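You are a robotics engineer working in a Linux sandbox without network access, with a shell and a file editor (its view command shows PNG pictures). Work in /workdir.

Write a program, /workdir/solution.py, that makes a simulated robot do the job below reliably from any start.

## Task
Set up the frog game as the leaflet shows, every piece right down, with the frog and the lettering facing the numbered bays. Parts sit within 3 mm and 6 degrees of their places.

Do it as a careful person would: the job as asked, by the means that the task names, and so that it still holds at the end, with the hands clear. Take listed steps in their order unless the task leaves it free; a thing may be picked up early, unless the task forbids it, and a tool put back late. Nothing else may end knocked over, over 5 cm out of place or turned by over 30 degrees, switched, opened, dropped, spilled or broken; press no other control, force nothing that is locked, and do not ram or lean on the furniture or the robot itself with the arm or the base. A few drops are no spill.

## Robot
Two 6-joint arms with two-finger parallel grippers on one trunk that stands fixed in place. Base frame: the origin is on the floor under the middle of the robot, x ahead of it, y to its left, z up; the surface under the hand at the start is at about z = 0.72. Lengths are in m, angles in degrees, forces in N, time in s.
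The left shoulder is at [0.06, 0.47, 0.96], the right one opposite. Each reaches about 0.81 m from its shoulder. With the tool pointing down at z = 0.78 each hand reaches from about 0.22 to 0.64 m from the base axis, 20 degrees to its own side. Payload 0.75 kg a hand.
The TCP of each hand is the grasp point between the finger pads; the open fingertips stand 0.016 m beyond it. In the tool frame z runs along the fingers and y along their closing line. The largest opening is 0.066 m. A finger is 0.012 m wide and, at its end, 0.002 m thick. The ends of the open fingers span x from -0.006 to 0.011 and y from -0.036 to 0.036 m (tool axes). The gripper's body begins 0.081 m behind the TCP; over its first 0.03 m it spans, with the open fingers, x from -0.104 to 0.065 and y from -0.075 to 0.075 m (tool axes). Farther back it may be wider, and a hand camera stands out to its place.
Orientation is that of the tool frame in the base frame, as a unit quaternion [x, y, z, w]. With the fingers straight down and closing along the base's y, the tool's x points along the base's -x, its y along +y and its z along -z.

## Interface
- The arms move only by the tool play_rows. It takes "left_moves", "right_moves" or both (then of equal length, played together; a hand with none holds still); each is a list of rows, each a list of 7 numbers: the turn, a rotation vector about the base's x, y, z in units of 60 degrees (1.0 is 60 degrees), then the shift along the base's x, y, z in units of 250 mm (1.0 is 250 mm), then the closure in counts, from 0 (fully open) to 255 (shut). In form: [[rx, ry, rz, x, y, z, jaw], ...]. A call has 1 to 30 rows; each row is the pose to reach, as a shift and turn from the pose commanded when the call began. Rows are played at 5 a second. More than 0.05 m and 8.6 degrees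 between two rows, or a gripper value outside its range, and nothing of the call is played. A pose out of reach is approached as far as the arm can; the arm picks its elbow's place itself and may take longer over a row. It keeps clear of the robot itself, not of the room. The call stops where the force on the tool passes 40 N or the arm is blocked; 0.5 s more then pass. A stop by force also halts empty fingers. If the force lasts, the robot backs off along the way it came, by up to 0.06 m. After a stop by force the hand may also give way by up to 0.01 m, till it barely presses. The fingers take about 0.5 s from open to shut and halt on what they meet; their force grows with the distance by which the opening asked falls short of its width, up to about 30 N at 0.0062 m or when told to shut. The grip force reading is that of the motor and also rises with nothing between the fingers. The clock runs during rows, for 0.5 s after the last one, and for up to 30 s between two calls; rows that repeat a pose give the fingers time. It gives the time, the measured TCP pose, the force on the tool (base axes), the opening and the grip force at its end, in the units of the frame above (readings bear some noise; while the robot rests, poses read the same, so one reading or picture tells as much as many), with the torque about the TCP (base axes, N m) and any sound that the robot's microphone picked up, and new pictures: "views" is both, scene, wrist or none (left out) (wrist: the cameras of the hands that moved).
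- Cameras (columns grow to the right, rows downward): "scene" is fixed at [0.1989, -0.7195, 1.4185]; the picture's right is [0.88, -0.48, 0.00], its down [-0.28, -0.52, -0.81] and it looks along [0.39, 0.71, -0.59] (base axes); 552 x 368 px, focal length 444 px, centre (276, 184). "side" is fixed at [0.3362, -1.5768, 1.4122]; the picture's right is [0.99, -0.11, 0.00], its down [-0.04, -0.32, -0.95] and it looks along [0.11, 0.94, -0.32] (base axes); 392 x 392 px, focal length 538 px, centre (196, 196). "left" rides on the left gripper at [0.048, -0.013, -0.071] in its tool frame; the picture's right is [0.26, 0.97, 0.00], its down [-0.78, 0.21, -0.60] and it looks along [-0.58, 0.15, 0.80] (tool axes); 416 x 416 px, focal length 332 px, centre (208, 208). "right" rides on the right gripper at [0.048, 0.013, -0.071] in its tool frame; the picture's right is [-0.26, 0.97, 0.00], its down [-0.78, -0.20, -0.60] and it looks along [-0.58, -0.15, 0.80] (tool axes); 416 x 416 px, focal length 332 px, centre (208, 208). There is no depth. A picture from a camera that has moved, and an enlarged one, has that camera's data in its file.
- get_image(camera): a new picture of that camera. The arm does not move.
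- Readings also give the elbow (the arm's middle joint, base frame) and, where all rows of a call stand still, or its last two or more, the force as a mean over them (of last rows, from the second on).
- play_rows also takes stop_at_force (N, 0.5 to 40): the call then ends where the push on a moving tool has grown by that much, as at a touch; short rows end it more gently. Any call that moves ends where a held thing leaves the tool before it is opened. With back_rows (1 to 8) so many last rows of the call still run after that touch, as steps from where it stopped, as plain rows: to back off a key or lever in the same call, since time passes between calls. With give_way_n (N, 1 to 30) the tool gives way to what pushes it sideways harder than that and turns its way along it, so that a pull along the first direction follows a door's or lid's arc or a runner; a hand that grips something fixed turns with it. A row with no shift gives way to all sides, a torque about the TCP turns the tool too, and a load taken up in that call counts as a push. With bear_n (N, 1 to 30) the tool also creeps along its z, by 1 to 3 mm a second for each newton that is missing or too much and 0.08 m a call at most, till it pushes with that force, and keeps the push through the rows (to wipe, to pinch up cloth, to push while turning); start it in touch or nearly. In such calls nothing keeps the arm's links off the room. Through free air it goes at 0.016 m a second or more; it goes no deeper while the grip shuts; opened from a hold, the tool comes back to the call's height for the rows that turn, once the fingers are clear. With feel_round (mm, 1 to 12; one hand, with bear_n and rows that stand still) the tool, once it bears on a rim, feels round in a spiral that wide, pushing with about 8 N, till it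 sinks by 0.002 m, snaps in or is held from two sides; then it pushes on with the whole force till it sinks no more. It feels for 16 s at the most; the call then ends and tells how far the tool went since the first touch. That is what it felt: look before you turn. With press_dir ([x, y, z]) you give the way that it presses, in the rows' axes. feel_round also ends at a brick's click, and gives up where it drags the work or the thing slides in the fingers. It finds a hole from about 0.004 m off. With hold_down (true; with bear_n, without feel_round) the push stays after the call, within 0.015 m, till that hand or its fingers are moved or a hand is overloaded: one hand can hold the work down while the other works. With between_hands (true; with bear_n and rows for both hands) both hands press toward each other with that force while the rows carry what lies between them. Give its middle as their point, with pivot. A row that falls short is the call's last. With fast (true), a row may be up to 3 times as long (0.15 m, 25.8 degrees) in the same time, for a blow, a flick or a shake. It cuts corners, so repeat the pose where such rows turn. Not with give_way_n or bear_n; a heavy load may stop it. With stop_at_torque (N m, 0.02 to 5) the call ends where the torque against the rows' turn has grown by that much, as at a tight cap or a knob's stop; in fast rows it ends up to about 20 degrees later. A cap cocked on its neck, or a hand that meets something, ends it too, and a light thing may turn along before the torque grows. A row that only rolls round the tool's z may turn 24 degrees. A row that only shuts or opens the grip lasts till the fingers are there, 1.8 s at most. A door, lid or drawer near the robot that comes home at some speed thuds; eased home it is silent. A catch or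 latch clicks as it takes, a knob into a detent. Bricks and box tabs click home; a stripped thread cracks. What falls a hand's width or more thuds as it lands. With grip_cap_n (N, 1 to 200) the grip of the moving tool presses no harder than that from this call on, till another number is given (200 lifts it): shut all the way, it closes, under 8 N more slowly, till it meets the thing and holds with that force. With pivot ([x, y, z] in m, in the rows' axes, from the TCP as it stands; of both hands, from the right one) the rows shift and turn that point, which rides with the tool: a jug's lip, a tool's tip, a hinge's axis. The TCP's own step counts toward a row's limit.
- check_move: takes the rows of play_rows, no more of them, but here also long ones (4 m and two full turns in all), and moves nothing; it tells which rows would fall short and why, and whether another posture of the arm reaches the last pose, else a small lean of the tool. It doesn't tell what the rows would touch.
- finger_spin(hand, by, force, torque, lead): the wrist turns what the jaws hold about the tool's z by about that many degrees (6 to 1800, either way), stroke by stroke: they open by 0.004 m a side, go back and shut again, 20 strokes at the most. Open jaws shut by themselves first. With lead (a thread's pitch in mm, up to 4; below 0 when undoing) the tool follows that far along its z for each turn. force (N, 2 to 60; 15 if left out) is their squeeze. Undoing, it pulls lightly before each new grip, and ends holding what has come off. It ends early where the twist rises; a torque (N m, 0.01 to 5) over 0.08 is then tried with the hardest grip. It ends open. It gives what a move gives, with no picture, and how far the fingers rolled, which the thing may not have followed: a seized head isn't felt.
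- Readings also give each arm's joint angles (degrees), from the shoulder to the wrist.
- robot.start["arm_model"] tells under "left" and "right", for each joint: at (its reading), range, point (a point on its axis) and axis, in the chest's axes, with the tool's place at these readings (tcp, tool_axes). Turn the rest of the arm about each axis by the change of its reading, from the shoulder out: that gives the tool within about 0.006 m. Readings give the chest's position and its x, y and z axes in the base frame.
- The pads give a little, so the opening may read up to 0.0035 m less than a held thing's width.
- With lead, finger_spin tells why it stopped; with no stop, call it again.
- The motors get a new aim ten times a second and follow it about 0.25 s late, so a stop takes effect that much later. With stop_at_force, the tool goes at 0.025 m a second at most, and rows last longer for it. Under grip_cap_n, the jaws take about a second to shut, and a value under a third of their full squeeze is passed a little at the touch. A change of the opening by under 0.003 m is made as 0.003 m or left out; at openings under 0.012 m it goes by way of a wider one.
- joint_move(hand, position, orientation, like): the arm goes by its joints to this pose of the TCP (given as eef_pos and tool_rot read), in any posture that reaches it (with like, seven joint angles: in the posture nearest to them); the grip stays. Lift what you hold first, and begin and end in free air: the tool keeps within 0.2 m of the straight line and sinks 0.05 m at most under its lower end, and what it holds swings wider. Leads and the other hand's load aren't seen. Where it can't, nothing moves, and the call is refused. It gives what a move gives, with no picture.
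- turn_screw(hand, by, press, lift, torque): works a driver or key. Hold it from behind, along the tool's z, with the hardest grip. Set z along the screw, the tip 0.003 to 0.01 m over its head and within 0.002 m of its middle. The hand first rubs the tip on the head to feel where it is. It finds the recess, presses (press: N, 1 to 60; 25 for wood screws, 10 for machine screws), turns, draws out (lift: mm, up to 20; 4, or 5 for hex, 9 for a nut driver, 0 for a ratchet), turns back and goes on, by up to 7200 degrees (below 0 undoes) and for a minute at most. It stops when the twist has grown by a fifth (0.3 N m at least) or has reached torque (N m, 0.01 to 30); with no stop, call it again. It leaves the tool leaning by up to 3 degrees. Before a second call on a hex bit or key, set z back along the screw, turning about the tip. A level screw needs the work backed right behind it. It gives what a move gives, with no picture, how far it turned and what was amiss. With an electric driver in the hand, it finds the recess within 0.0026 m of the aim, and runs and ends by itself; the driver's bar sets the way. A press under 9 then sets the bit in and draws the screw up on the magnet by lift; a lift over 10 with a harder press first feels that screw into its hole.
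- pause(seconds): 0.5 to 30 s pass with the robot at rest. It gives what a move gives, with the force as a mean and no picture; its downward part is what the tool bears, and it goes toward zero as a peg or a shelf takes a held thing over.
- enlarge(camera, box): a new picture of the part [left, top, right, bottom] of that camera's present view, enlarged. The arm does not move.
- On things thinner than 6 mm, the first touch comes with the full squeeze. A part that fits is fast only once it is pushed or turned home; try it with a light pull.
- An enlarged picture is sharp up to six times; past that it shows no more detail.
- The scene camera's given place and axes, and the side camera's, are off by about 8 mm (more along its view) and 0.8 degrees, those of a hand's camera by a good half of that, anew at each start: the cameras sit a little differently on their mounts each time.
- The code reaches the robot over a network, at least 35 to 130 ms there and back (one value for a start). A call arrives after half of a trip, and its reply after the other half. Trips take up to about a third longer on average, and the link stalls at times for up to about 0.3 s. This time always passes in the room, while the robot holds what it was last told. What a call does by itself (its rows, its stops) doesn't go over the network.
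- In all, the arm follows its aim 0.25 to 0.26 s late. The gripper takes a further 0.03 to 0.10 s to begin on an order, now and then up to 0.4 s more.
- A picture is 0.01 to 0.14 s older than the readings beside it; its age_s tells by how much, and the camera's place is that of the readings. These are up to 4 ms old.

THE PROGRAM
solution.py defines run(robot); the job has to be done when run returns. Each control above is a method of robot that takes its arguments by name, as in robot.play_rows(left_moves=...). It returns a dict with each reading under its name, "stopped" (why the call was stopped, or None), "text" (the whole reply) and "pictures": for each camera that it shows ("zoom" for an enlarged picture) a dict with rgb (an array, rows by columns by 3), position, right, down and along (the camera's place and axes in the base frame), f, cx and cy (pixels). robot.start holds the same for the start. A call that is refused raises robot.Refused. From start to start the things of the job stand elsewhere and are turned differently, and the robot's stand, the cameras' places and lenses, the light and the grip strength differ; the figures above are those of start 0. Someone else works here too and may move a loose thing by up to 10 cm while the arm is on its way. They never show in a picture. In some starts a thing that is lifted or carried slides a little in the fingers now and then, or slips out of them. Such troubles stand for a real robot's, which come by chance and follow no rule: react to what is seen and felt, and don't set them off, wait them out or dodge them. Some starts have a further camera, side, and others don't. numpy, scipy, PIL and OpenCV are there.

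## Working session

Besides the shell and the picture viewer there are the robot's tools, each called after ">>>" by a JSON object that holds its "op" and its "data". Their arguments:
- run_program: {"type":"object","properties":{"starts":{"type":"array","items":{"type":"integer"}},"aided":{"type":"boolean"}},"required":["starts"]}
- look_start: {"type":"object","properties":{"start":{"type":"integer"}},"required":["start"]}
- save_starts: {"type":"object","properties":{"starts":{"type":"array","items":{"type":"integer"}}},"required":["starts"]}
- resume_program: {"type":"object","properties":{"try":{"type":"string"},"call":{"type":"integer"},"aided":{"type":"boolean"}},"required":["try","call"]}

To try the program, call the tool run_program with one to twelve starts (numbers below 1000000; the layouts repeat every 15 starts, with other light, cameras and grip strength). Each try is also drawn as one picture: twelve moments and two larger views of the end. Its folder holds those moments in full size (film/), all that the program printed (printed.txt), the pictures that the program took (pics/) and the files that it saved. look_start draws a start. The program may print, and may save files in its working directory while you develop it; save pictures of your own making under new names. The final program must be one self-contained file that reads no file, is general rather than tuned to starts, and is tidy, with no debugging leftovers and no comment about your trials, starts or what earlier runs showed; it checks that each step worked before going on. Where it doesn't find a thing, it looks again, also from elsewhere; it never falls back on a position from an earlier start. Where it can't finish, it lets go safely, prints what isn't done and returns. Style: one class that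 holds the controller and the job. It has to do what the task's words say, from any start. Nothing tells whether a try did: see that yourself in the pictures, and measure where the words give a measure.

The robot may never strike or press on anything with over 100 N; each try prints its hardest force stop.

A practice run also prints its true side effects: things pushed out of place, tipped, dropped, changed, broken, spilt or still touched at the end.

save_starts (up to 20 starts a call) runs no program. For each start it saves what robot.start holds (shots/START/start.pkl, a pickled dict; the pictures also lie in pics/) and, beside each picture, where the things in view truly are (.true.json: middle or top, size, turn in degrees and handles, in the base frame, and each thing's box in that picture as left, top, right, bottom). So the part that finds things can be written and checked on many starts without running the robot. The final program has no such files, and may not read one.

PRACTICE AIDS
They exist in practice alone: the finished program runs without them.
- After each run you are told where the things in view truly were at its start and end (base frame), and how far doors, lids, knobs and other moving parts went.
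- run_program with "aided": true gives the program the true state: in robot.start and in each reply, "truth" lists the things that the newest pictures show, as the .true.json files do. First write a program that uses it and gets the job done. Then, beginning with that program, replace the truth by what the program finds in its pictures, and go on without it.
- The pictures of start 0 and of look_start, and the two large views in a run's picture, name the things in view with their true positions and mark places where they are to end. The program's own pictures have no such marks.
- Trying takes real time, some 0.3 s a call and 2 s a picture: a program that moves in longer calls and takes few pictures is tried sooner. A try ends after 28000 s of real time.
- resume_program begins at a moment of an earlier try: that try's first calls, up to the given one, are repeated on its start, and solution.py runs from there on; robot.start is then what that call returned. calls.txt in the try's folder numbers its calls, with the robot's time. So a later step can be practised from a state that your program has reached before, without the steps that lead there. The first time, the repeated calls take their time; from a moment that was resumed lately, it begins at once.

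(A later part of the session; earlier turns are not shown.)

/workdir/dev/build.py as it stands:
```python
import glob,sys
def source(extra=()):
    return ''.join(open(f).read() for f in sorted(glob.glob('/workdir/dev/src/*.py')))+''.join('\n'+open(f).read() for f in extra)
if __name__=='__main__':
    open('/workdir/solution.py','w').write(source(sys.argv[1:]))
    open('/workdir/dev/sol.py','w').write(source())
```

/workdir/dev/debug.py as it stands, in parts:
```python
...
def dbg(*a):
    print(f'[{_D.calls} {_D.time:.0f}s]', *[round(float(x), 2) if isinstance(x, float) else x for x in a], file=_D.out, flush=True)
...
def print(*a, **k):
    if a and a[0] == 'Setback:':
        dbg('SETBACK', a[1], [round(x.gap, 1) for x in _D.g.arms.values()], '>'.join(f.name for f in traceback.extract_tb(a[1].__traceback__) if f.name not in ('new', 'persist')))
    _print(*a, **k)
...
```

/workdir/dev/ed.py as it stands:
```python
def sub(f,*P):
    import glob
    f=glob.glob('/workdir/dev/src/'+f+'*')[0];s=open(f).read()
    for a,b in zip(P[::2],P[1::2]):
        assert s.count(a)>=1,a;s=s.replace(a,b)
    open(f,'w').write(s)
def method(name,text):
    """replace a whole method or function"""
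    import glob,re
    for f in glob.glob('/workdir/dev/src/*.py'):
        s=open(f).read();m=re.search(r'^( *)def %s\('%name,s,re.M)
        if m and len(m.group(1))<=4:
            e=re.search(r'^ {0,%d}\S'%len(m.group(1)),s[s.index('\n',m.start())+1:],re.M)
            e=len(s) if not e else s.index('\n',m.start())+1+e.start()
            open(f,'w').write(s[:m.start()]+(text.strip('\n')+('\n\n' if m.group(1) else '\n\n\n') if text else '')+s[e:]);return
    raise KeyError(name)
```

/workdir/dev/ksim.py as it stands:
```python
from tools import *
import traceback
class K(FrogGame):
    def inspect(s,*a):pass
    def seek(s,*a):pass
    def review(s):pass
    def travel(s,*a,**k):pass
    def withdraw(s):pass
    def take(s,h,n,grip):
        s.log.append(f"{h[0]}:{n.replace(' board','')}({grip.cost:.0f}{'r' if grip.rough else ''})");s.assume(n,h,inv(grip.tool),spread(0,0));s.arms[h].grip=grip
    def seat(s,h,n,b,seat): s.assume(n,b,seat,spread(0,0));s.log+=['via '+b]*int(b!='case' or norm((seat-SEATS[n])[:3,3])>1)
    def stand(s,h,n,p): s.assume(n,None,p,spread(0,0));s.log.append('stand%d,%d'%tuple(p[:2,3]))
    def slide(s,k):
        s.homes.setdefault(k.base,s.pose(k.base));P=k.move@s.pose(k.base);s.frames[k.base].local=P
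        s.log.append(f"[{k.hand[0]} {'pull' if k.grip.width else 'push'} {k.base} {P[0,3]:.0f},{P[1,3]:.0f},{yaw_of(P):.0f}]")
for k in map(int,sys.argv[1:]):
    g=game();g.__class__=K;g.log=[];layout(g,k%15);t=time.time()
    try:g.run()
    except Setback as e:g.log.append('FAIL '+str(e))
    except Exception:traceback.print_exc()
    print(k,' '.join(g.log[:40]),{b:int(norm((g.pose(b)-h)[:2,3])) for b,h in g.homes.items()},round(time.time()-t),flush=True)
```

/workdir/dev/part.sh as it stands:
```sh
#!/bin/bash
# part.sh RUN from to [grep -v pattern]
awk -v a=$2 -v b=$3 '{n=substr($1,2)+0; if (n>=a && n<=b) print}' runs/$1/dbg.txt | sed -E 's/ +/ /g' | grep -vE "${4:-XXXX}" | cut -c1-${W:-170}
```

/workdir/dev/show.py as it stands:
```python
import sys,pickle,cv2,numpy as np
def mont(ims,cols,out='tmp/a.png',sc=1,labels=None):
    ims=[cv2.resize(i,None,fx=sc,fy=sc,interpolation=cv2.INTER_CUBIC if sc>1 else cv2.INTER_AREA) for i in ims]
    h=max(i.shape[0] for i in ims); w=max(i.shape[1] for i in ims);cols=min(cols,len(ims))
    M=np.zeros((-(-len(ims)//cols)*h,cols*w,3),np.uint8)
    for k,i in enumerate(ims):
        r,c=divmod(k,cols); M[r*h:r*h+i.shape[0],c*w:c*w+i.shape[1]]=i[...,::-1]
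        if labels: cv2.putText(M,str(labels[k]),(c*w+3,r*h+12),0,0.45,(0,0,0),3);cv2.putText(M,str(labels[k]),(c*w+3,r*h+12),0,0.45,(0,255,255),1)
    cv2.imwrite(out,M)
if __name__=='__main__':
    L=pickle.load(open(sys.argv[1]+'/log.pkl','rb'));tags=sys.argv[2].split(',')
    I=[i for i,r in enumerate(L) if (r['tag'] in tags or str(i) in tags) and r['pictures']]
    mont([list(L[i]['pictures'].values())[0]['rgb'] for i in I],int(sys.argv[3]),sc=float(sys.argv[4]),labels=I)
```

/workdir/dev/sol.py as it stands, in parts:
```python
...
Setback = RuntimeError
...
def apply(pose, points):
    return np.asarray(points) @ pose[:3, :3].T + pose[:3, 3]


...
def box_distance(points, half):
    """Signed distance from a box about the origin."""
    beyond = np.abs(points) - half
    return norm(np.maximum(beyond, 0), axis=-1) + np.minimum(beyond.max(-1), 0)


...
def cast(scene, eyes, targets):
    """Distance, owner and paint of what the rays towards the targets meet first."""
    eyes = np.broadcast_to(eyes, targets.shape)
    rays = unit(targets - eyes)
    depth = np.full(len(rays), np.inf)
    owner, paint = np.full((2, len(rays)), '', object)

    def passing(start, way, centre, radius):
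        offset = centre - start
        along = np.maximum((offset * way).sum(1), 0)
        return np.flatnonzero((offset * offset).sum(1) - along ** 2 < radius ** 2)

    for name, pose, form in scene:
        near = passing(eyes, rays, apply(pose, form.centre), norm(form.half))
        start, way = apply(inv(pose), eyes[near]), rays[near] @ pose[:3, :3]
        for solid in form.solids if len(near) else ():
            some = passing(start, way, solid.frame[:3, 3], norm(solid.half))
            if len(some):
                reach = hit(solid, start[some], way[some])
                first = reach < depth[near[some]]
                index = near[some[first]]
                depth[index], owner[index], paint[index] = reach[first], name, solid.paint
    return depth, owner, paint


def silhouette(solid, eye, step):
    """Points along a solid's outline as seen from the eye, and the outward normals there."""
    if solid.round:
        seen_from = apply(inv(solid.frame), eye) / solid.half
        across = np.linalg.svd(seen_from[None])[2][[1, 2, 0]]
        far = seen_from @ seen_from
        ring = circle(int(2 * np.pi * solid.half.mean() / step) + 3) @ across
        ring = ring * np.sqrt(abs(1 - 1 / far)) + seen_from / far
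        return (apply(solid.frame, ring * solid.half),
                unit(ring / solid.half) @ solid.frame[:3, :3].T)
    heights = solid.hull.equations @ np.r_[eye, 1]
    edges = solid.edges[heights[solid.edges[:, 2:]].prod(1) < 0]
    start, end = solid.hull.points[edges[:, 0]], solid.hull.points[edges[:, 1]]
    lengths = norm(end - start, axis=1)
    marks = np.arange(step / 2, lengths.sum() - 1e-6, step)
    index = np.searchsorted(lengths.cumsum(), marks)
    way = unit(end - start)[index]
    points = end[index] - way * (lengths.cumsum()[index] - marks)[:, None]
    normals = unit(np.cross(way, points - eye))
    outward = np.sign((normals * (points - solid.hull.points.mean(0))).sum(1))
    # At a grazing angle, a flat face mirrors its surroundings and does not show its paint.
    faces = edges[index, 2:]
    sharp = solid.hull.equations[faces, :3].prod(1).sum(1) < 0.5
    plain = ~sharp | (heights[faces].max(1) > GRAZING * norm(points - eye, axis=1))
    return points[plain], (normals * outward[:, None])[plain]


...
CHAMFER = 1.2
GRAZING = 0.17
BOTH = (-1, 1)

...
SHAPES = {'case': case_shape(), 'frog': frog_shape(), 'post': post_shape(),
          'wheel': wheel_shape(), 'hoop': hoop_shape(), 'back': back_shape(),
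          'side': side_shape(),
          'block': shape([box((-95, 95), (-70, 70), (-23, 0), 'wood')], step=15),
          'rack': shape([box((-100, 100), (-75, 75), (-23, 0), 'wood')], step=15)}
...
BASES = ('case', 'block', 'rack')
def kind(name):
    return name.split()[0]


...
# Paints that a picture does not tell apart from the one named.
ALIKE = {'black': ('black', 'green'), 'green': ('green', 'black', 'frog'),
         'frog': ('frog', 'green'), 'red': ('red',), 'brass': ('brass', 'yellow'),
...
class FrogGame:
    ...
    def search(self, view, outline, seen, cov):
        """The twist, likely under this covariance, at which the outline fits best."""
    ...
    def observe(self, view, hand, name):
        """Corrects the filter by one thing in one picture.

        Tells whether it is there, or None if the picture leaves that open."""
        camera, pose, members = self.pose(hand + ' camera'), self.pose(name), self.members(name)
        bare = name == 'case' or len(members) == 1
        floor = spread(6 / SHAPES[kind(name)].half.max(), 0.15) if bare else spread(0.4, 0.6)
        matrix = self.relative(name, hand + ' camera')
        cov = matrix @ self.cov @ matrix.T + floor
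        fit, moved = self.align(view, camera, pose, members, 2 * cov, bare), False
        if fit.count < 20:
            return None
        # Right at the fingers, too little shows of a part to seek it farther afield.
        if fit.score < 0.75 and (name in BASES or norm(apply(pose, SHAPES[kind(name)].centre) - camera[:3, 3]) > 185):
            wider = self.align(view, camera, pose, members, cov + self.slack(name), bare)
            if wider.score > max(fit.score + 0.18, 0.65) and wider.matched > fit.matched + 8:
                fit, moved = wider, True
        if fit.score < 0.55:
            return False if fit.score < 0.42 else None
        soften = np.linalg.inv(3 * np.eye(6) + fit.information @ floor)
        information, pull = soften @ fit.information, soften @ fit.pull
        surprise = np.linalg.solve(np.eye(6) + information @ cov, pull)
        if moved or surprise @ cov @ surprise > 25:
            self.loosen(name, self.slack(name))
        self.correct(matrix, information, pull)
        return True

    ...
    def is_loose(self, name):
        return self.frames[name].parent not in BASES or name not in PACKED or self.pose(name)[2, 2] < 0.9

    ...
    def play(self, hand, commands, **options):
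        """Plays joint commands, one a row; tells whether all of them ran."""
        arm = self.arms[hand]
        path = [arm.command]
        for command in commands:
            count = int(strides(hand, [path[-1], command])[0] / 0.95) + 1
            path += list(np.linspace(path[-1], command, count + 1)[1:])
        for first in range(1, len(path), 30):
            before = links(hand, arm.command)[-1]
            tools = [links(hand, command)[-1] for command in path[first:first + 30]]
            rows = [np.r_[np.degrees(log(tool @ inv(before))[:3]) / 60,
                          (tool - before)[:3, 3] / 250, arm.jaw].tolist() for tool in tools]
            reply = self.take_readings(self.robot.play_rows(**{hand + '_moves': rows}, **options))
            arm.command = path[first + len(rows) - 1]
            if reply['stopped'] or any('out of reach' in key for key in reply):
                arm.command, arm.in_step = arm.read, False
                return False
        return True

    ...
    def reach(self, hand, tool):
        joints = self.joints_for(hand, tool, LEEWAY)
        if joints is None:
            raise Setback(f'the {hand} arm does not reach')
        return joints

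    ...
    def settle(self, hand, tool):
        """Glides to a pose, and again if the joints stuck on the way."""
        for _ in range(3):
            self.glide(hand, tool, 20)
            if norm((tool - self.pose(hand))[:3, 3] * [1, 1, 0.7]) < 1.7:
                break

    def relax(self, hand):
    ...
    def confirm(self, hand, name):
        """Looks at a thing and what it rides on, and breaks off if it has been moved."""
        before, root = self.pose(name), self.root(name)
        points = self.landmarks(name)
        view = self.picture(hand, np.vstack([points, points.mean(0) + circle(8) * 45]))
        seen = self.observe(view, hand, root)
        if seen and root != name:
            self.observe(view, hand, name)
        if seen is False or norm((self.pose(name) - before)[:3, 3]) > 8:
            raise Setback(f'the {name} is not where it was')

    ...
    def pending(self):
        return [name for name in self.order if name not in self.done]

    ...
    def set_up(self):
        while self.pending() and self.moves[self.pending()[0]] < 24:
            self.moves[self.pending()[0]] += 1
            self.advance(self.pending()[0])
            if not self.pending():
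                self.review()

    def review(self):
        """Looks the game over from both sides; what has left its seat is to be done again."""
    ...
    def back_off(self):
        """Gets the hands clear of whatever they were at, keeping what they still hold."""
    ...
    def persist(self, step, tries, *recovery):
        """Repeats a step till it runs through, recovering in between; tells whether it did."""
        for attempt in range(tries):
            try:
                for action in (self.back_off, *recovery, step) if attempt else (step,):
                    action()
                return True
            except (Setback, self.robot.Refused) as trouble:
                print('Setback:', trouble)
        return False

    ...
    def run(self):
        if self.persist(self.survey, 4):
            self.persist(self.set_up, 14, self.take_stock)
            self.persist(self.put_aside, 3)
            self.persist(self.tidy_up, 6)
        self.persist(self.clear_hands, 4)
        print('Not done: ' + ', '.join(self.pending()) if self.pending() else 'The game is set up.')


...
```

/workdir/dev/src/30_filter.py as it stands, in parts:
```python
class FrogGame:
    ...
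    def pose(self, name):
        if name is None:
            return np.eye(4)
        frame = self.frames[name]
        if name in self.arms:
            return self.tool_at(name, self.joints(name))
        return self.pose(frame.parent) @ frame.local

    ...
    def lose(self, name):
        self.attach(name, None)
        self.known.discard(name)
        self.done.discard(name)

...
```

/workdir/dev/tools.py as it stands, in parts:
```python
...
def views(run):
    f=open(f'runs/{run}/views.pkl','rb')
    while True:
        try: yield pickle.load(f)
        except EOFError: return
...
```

```bash
cd /workdir && export OMP_NUM_THREADS=1; cat > tmp/e.py <<'EOF'
import sys; sys.path.insert(0,'dev')
from ed import *
sub('10',"""                depth[index], owner[index], paint[index] = reach[first], name, solid.paint
""","""                depth[index], owner[index], paint[index] = reach[first], name, solid.paint
        mine = owner[near] == name
        spots = start[mine] + way[mine] * depth[near[mine], None]
        for x, y, *size in form.holes:
            offsets = spots - [x, y, 0]
            beyond = norm(offsets, axis=1) - size if len(size) == 1 else box_distance(offsets, [*size, 0])
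            paint[near[mine][beyond < CHAMFER]] = 'hole'
""","""    plain = ~sharp | (heights[faces].max(1) > GRAZING * norm(points - eye, axis=1))
""","""    plain = ~sharp | (heights[faces].max(1) / norm(points - eye, axis=1) > GRAZING.get(solid.paint, 0))
""")
sub('20',"GRAZING = 0.17\n","GRAZING = {'green': 0.17, 'black': 0.09}\n")
sub('25',"""ALIKE = {'black': ('black', 'green'), 'green': ('green', 'black', 'frog'),""","""ALIKE = {'black': ('black', 'green', 'hole'), 'green': ('green', 'black', 'frog', 'hole'),""")
sub('45',"""        # Right at the fingers, too little shows of a part to seek it farther afield.
        if fit.score < 0.75 and (name in BASES or norm(apply(pose, SHAPES[kind(name)].centre) - camera[:3, 3]) > 185):
""","""        # Of a part at the fingers, too little shows to tell that it has shifted in its hold.
        cramped = self.frames[name].parent and norm(apply(pose, SHAPES[kind(name)].centre) - camera[:3, 3]) < 185
        if fit.score < 0.75 and not cramped:
""","""        if moved or surprise @ cov @ surprise > 25:
""","""        if moved or surprise @ cov @ surprise > 25:
            if cramped:
                return None
""")
EOF
python3 tmp/e.py; python3 dev/build.py; (timeout 500 python3 dev/replay.py 02[12] 2>&1| cut -c1-200 | tail -12 > tmp/k2.txt) & sleep 5; timeout 280 python3 dev/replay.py 031 | cut -c1-200 | tail -14; wait; cat tmp/k2.txt
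```

```text
frog 10 mean [-0.12  0.07  0.43] sd [0.31 0.34 0.33] max 1.0
post 22 mean [0.11 0.14 0.38] sd [0.54 0.58 0.54] max 1.7
wheel 11 mean [ 0.02 -0.01  0.12] sd [0.51 0.37 0.17] max 1.1
hoop 22 mean [ 0.15 -0.07 -0.31] sd [0.69 0.68 0.45] max 2.4
back 11 mean [ 0.02  0.11 -0.09] sd [0.4  0.54 0.36] max 1.2
side 22 mean [-0.11  0.08  0.14] sd [0.41 0.79 0.41] max 1.6
127 hoop 2 #81TT 0.7 [-0.1 0.1 -0.1] #82TT 0.7 [ 0.3 2. -1.2] #83TT 0.6 [ 0.5 2.4 -1.2] #84TN 0.6 [ 0.4 2.2 -1.1]
frog 10 mean [-0.17 -0.01  0.31] sd [0.38 0.41 0.37] max 0.9
post 17 mean [0.12 0.02 0.32] sd [0.52 0.54 0.41] max 1.2
wheel 8 mean [0.1  0.18 0.31] sd [0.44 0.41 0.4 ] max 1.0
hoop 13 mean [-0.09  0.21 -0.02] sd [0.58 0.9  0.66] max 2.1
back 7 mean [ 0.46  0.12 -0.23] sd [0.92 0.68 0.35] max 1.6
side 14 mean [ 0.1  -0.17  0.39] sd [0.54 0.6  0.3 ] max 1.5
```

```bash
cd /workdir && W=150 dev/part.sh 031_start173 287 345 'glide|obs.*case|ADVANCE'; sed -n '/def lose/,/^    def [a-km-z]/p' dev/src/30_filter.py
```

```text
[287 692s] TRUEMOVE case [310. 47. 751.] [ 334. -123. 751.] -110.0 0
[287 692s] SLID (333.7,-128.1,782.0 y-110.1)
[289 697s] obs #85 left wheel True 0.95/90.0 [ 0.3 -0.2 -0.2 0.4 0.7 -0.4] err [ 1.2 -6.1 -0.1] yaw -0.4 tilt 0 0.0s
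[289 697s] TAKE left wheel w 2.3 cost 4.16 z [ 0.72 -0.01 -0.7 ] (537.2,50.9,734.9 y-104.4)
[290 698s] gap left 18.3 18.0
[292 704s] obs #86 left wheel True 0.94/87.6 [-0.1 -0.2 -0.1 -0.5 0.2 -0.1] err [ 1.3 -6. -0.1] yaw -0.4 tilt 0 0.0s
[294 707s] obs #87 left wheel True 0.94/78.2 [-0. -0.3 -0.2 -0. 0.3 0.3] err [ 1.3 -6. -0.1] yaw -0.4 tilt 0 0.0s
[297 715s] settle left [ 4.56 -3.68 -0.15] [-0.22 0.44 -0.08] [ 53. 58. 69. -63. 40. -2.]
[298 717s] gap left 0 1.4
[300 724s] SEAT left wheel case (268.0,-104.1,815.5 y69.9)
[305 743s] obs #88 right wheel True 0.93/101.0 [ 0. 5.6 5.3 -1.8 2.1 -1.5] err [-0.7 -4.2 0.7] yaw -0.2 tilt 61 0.0s
[308 752s] obs #89 right wheel True 0.98/76.0 [ 0. 0.2 0.4 0.5 0.1 -0.3] err [-0.3 -3.9 0.6] yaw -0.0 tilt 62 0.0s
[310 754s] obs #90 right wheel True 0.94/82.0 [-0.1 3.9 4.4 -1.5 -0.4 0.3] err [-0.6 -4.4 0.3] yaw 0.1 tilt 62 0.0s
[311 754s] obs #91 left wheel True 0.98/53.0 [-0.8 0.1 -0.1 0.5 0.3 -1. ] err [-0.3 -4.3 0.3] yaw 0.0 tilt 62 0.0s
[314 762s] settle left [ 7.27 -2.23 7.52] [ 1.14 0.76 -0.3 ] [ 75. 57. 38. -15. 79. 147.]
[317 781s] WORKED wheel None [-0.75 0.38 0.88 -3.73 -9.09 5.15] [-3.1 11.7 8. ]
[318 781s] obs #92 right wheel True 0.25/65.2 0.90/75.0 [ 0.7 11.2 10.3 -2.8 -1.3 1.3] err [-0.1 -3.7 0.7] yaw -0.7 tilt 63 0.1s
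[319 781s] obs #93 left wheel True 0.95/60.0 [-0.8 -0. 0.6 0. 0.5 -0.7] err [-0.1 -3.8 0.5] yaw -0.3 tilt 63 0.0s
[319 781s] SETBACK the wheel did not go in [1.4, 65.5] set_up>advance>seat
[323 791s] SEAT left wheel case (267.9,-103.7,815.5 y-109.9)
[327 809s] obs #95 right wheel True 0.93/85.0 [-0.2 0.1 -0.4 -0.1 -0. 0.5] err [-0.2 -3.5 -0.3] yaw -0.9 tilt 30 0.0s
[331 820s] obs #96 right wheel True 0.96/68.0 [-0.2 -0.1 0.2 -0. 0.2 0.2] err [-0.1 -4. 0.5] yaw -0.4 tilt 30 0.0s
[333 822s] obs #97 right wheel True 0.92/70.0 [-0.1 -0.1 0.1 -0.3 0.2 0. ] err [-0.1 -3.5 0.6] yaw -0.6 tilt 29 0.0s
[334 822s] obs #98 left wheel True 0.94/59.2 [ 0.3 0.2 -0.1 0. 0.2 -0. ] err [-0.1 -3.5 0.6] yaw -0.7 tilt 29 0.0s
[337 829s] settle left [-2.7 -2.65 -0.36] [-0.14 0.48 0.48] [ 71. 42. 69. -0. 45. -42.]
[340 845s] WORKED wheel None [ 0.29 0. -0.15 1.28 0.55 1.09] [-0.6 -2.5 10.6]
[341 845s] obs #99 right wheel True 0.95/63.0 [-0.2 0.2 0.4 0.6 0.1 -0.2] err [-0.8 -3.9 0. ] yaw -0.9 tilt 29 0.0s
[342 845s] obs #100 left wheel True 0.94/46.2 [ 0.4 0. 0. -0. 0.1 0.1] err [-0.8 -3.9 0.1] yaw -0.9 tilt 29 0.0s
[344 849s] gap left 18.3 18.4
    def lose(self, name):
        self.attach(name, None)
        self.known.discard(name)
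        self.done.discard(name)

    def take_readings(self, reply):
```

```bash
cd /workdir && python3 - <<'EOF'
import re,glob,numpy as np
n=0
for f in sorted(glob.glob('runs/02[6-9]*/dbg.txt')+glob.glob('runs/03*/dbg.txt')):
    last=''
    for l in open(f):
        m=re.search(r'\] (TAKE|SEAT|SLIDE) (.{22})',l)
        if m:last=m[1]+' '+m[2]
        m=re.search(r'settle \w+ \[(.*?)\] \[.*?\] (\[.*\])',l)
        if m:
            n+=1;e=np.array(m[1].split(),float)
            if np.linalg.norm(e*[1,1,.7])>2.8:print(f[5:17],last,e,re.sub(' +',' ',m[2]))
print(n)
EOF
W=150 dev/part.sh 031_start173 293 297 'obs';W=150 dev/part.sh 031_start173 309 314 'obs'
```

```text
031_start173 TAKE left wheel w 2.3 cost  [ 4.56 -3.68 -0.15] [ 53. 58. 69. -63. 40. -2.]
031_start173 SEAT left wheel case (268.0 [ 7.27 -2.23  7.52] [ 75. 57. 38. -15. 79. 147.]
031_start173 SEAT left wheel case (267.9 [-2.7  -2.65 -0.36] [ 71. 42. 69. -0. 45. -42.]
031_start173 TAKE left back board w 9 co [ 0.32 -3.43  4.63] [ 2. 34. 79. 11. 67. -96.]
031_start173 SEAT left back board case ( [-1.38  1.86  2.45] [ 43. 37. 63. 8. 78. -66.]
031_start175 SLIDE right block block w 0  [1.25 2.83 1.41] [ 57. 31. 111. -43. 34. 102.]
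031_start175 TAKE left back board w 9 co [-3.36  0.12 -2.17] [ 5. 44. 63. -0. 74. 84.]
031_start175 SLIDE left rack rack w 0 at  [ 3.56 -0.89 -0.58] [-11. 30. 138. 150. 35. 9.]
031_start177 SEAT right frog case (360.8 [-0.32  2.95  1.56] [ 72. 48. 65. -42. 60. -89.]
383
[293 707s] glide left [ 1.9 -4.56 -1.66] [-4.8 4.7 4.4]
[295 711s] glide left [ 1.72 -4.08 -1.42] [-8.4 9.9 6. ]
[296 713s] glide left [ 2.94 -4.59 -0.96] [ 7.9 -11.4 -7.4]
[297 715s] glide left [ 4.56 -3.68 -0.15] [ 8.9 -13.6 -9.2]
[297 715s] settle left [ 4.56 -3.68 -0.15] [-0.22 0.44 -0.08] [ 53. 58. 69. -63. 40. -2.]
[309 754s] glide left [ 5.12 -2.73 6.07] [-0.6 1.4 9.1]
[312 757s] glide left [ 7.85 -4.73 10.36] [-4.2 16.9 6.5]
[313 760s] glide left [ 8.27 -1.84 7.59] [ 4.1 -7.6 13. ]
[314 762s] glide left [ 7.27 -2.23 7.52] [ 6.6 -15.3 12.9]
[314 762s] settle left [ 7.27 -2.23 7.52] [ 1.14 0.76 -0.3 ] [ 75. 57. 38. -15. 79. 147.]
```

```bash
cd /workdir && cat > tmp/t.py <<'EOF'
import sys;sys.path.insert(0,'dev')
from tools import *
for v in views('031_start173'):
    if 146<=v['call']<=162 or 226<=v['call']<=272:
        a=v['state']['arms']['left'];print(v['call'],a.read,a.command-a.read,a.in_step)
EOF
OMP_NUM_THREADS=1 python3 tmp/t.py | awk '!s[$3 $4]++'; tail -2 runs/031_start173/dbg.txt | sed -E 's/ +/ /g'
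```

```text
146 [  30.14    1.56  107.85   28.5    58.96 -142.7 ] [-0.04 -0.57 -0.5   0.07  0.03  0.3 ] True
161 [  30.11    1.63  107.81   28.5    58.94 -142.7 ] [-0.01 -0.64 -0.46  0.07  0.05  0.3 ] True
227 [  5.74 -45.33 125.01  -1.45  91.73   2.7 ] [-0.96 -0.24 -0.36  0.16  0.12 -0.78] True
229 [  5.72 -45.35 125.07  -1.47  91.73   2.7 ] [-0.95 -0.22 -0.42  0.17  0.12 -0.78] True
237 [  5.69 -45.4  125.21  -1.51  91.81   2.7 ] [-0.92 -0.16 -0.57  0.21  0.04 -0.78] True
239 [25.29 47.   53.19 28.8  83.89 -4.5 ] [-0.24 -0.94 -0.38  0.47  0.02 -0.07] True
244 [  5.83 -45.   125.07  -1.36  91.58   2.6 ] [-1.06 -0.56 -0.43  0.06  0.27 -0.68] True
246 [  5.82 -45.01 125.11  -1.37  91.61   2.6 ] [-1.04 -0.56 -0.47  0.08  0.24 -0.68] True
253 [  5.91 -45.03 125.16  -1.39  91.71   3.  ] [-1.13 -0.54 -0.52  0.1   0.14 -1.08] True
255 [ 27.31  25.4  100.    37.6   41.5  -40.  ] [ 0.02 -1.11  0.24  0.74 -0.84 -0.55] True
260 [  6.33 -44.9  125.16  -1.49  91.47   3.1 ] [-1.55 -0.66 -0.53  0.2   0.38 -1.18] True
270 [  6.41 -45.   125.36  -1.49  91.58   3.1 ] [-1.63 -0.55 -0.73  0.2   0.27 -1.18] True
272 [26.43 28.97 97.65 58.59 43.44  6.7 ] [-0.08 -1.33  0.24  0.13 -0.42  0.01] True
[592 1456s] left offsets [ 0.11 -0.22 0.2 1.09 -1.66 -1.65] [0.46 0.08 0.06 0.02 0.04 0.35] cam sd [0.03 0.21 0.28 0.31 0.19 0.23] learnt [-0.48 -0.72 0.83 0. -0.45 -0.45 -0.08 -0.9 0.9 0.31 0.16 0.11]
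[592 1456s] right offsets [ 0.51 0.31 -0.17 -3.27 0.55 1.56] [0.46 0.08 0.05 0.02 0.03 0.34] cam sd [0.03 0.2 0.27 0.31 0.15 0.2 ] learnt [ 0.06 0.02 0.13 -0.31 0.24 0. 0.05 -0.03 -0.11 0.04 0.07 0.27]
```

```bash
cd /workdir && export OMP_NUM_THREADS=1; cat > tmp/e.py <<'EOF'
import sys; sys.path.insert(0,'dev')
from ed import *
sub('60',"""                arm.command, arm.in_step = arm.read, False
                return False
""","""                # A stop resets the commands of both arms.
                for either in self.arms.values():
                    either.command, either.in_step = either.read, False
                return False
""","""            if norm((tool - self.pose(hand))[:3, 3] * [1, 1, 0.7]) < 1.7:
                break
""","""            miss = norm((tool - self.pose(hand))[:3, 3] * [1, 1, 0.7])
            if miss < 1.7:
                break
        if miss > 6:
            self.arms[hand].in_step = False
            raise Setback(f'the {hand} hand does not get to its place')
""")
sub('45',"""        cramped = self.frames[name].parent and norm(apply(pose, SHAPES[kind(name)].centre) - camera[:3, 3]) < 185
""","""        distance = norm(apply(pose, SHAPES[kind(name)].centre) - camera[:3, 3])
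        cramped = self.frames[name].parent and name != 'frog' and distance < 185
""")
sub('70',"""        if seen and root != name:
            self.observe(view, hand, name)
        if seen is False or norm(""","""        if seen and root != name and self.observe(view, hand, name) is False and self.is_loose(name):
            self.lose(name)
        if seen is False or name not in self.known or norm(""")
sub('80',"""            if not self.pending():
                self.review()
""","""        if not self.pending():
            self.persist(self.tidy_up, 4)
            self.review()
""","""            self.persist(self.put_aside, 3)
            self.persist(self.tidy_up, 6)
""","""        if self.pending() and self.persist(self.put_aside, 3):
            self.persist(self.tidy_up, 4)
""")
EOF
python3 tmp/e.py; sed -n '/def __init__/,/def pose/p' dev/src/30_filter.py
```

```text
    def __init__(self, robot):
        self.robot = robot
        self.random = np.random.default_rng(0)
        self.cov = np.zeros((0, 0))
        self.frames = {}
        self.arms = {}
        for hand in OTHER:
            self.add_arm(hand, robot.start)
        self.things = [*BASES, *SEATS]
        self.order = list(SEATS)
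        self.known = set()
        self.done = set()
        self.homes = {}
        self.failures = Counter()
        self.moves = Counter()
        self.tries = Counter()
        for name in self.things:
            self.add_frame(name, None, np.eye(4), spread(0, 0))

    # ------------------------------------------------------------------- the filter

    def add_state(self, cov):
        slot = slice(len(self.cov), len(self.cov) + 6)
        self.cov = np.pad(self.cov, (0, 6))
        self.cov[slot, slot] = cov
        return slot

    def add_frame(self, name, parent, local, cov):
        self.frames[name] = Record(parent=parent, local=local, slot=self.add_state(cov))

    def add_arm(self, hand, start):
        read = read_joints(hand, start)
        slot = self.add_state(np.diag([1.2, 0.8, 0.8, 2.5, 2.5, 2.5]) ** 2)
        self.arms[hand] = Record(read=read, offsets=np.zeros(6), slot=slot, command=read,
                                 heading=np.ones(6), learnt=np.zeros((2, 6)), in_step=False,
                                 gap=OPEN, jaw=0, grip=None, engaged=False, force=np.zeros(3))
        picture = start['pictures'][hand]
        camera = shift(*np.array(picture['position']) * 1000 - SHOULDER[hand])
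        axes = np.c_[picture['right'], picture['down'], picture['along']]
        camera[:3, :3] = Rotation.from_matrix(axes).as_matrix()
        self.arms[hand].lens = view_of(picture)
        self.add_frame(hand + ' base', None, shift(*SHOULDER[hand]), spread(0.45, 3))
        self.add_frame(hand, hand + ' base', np.eye(4), spread(0.12, 0.5))
        self.add_frame(hand + ' camera', hand, inv(links(hand, read)[-1]) @ camera, spread(0.4, 3.5))

    def pose(self, name):
```

```bash
cd /workdir && export OMP_NUM_THREADS=1; cat > tmp/e.py <<'EOF'
import sys; sys.path.insert(0,'dev')
from ed import *
sub('80',"""            self.persist(self.tidy_up, 4)
            self.review()
""","""            self.persist(self.tidy_up, 4)
            self.back_off()
            self.review()
""","""                for action in (self.back_off, *recovery, step) if attempt else (step,):
""","""                for action in (self.back_off, *(recovery if attempt else ()), step):
""")
EOF
python3 tmp/e.py; python3 dev/ksim.py 13 | cut -c1-250; python3 dev/build.py dev/debug.py
```

```text
The game is set up.
13 [r pull case 412,-93,17] r:frog(0) r:post 2(0) r:post 1(0) r:wheel(4) r:hoop 2(0) r:hoop 1(0) l:back(1) [r push case 367,-28,20] l:side 2(1) l:side 1(0) [r pull case 482,-81,34] {'case': 22} 5
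```

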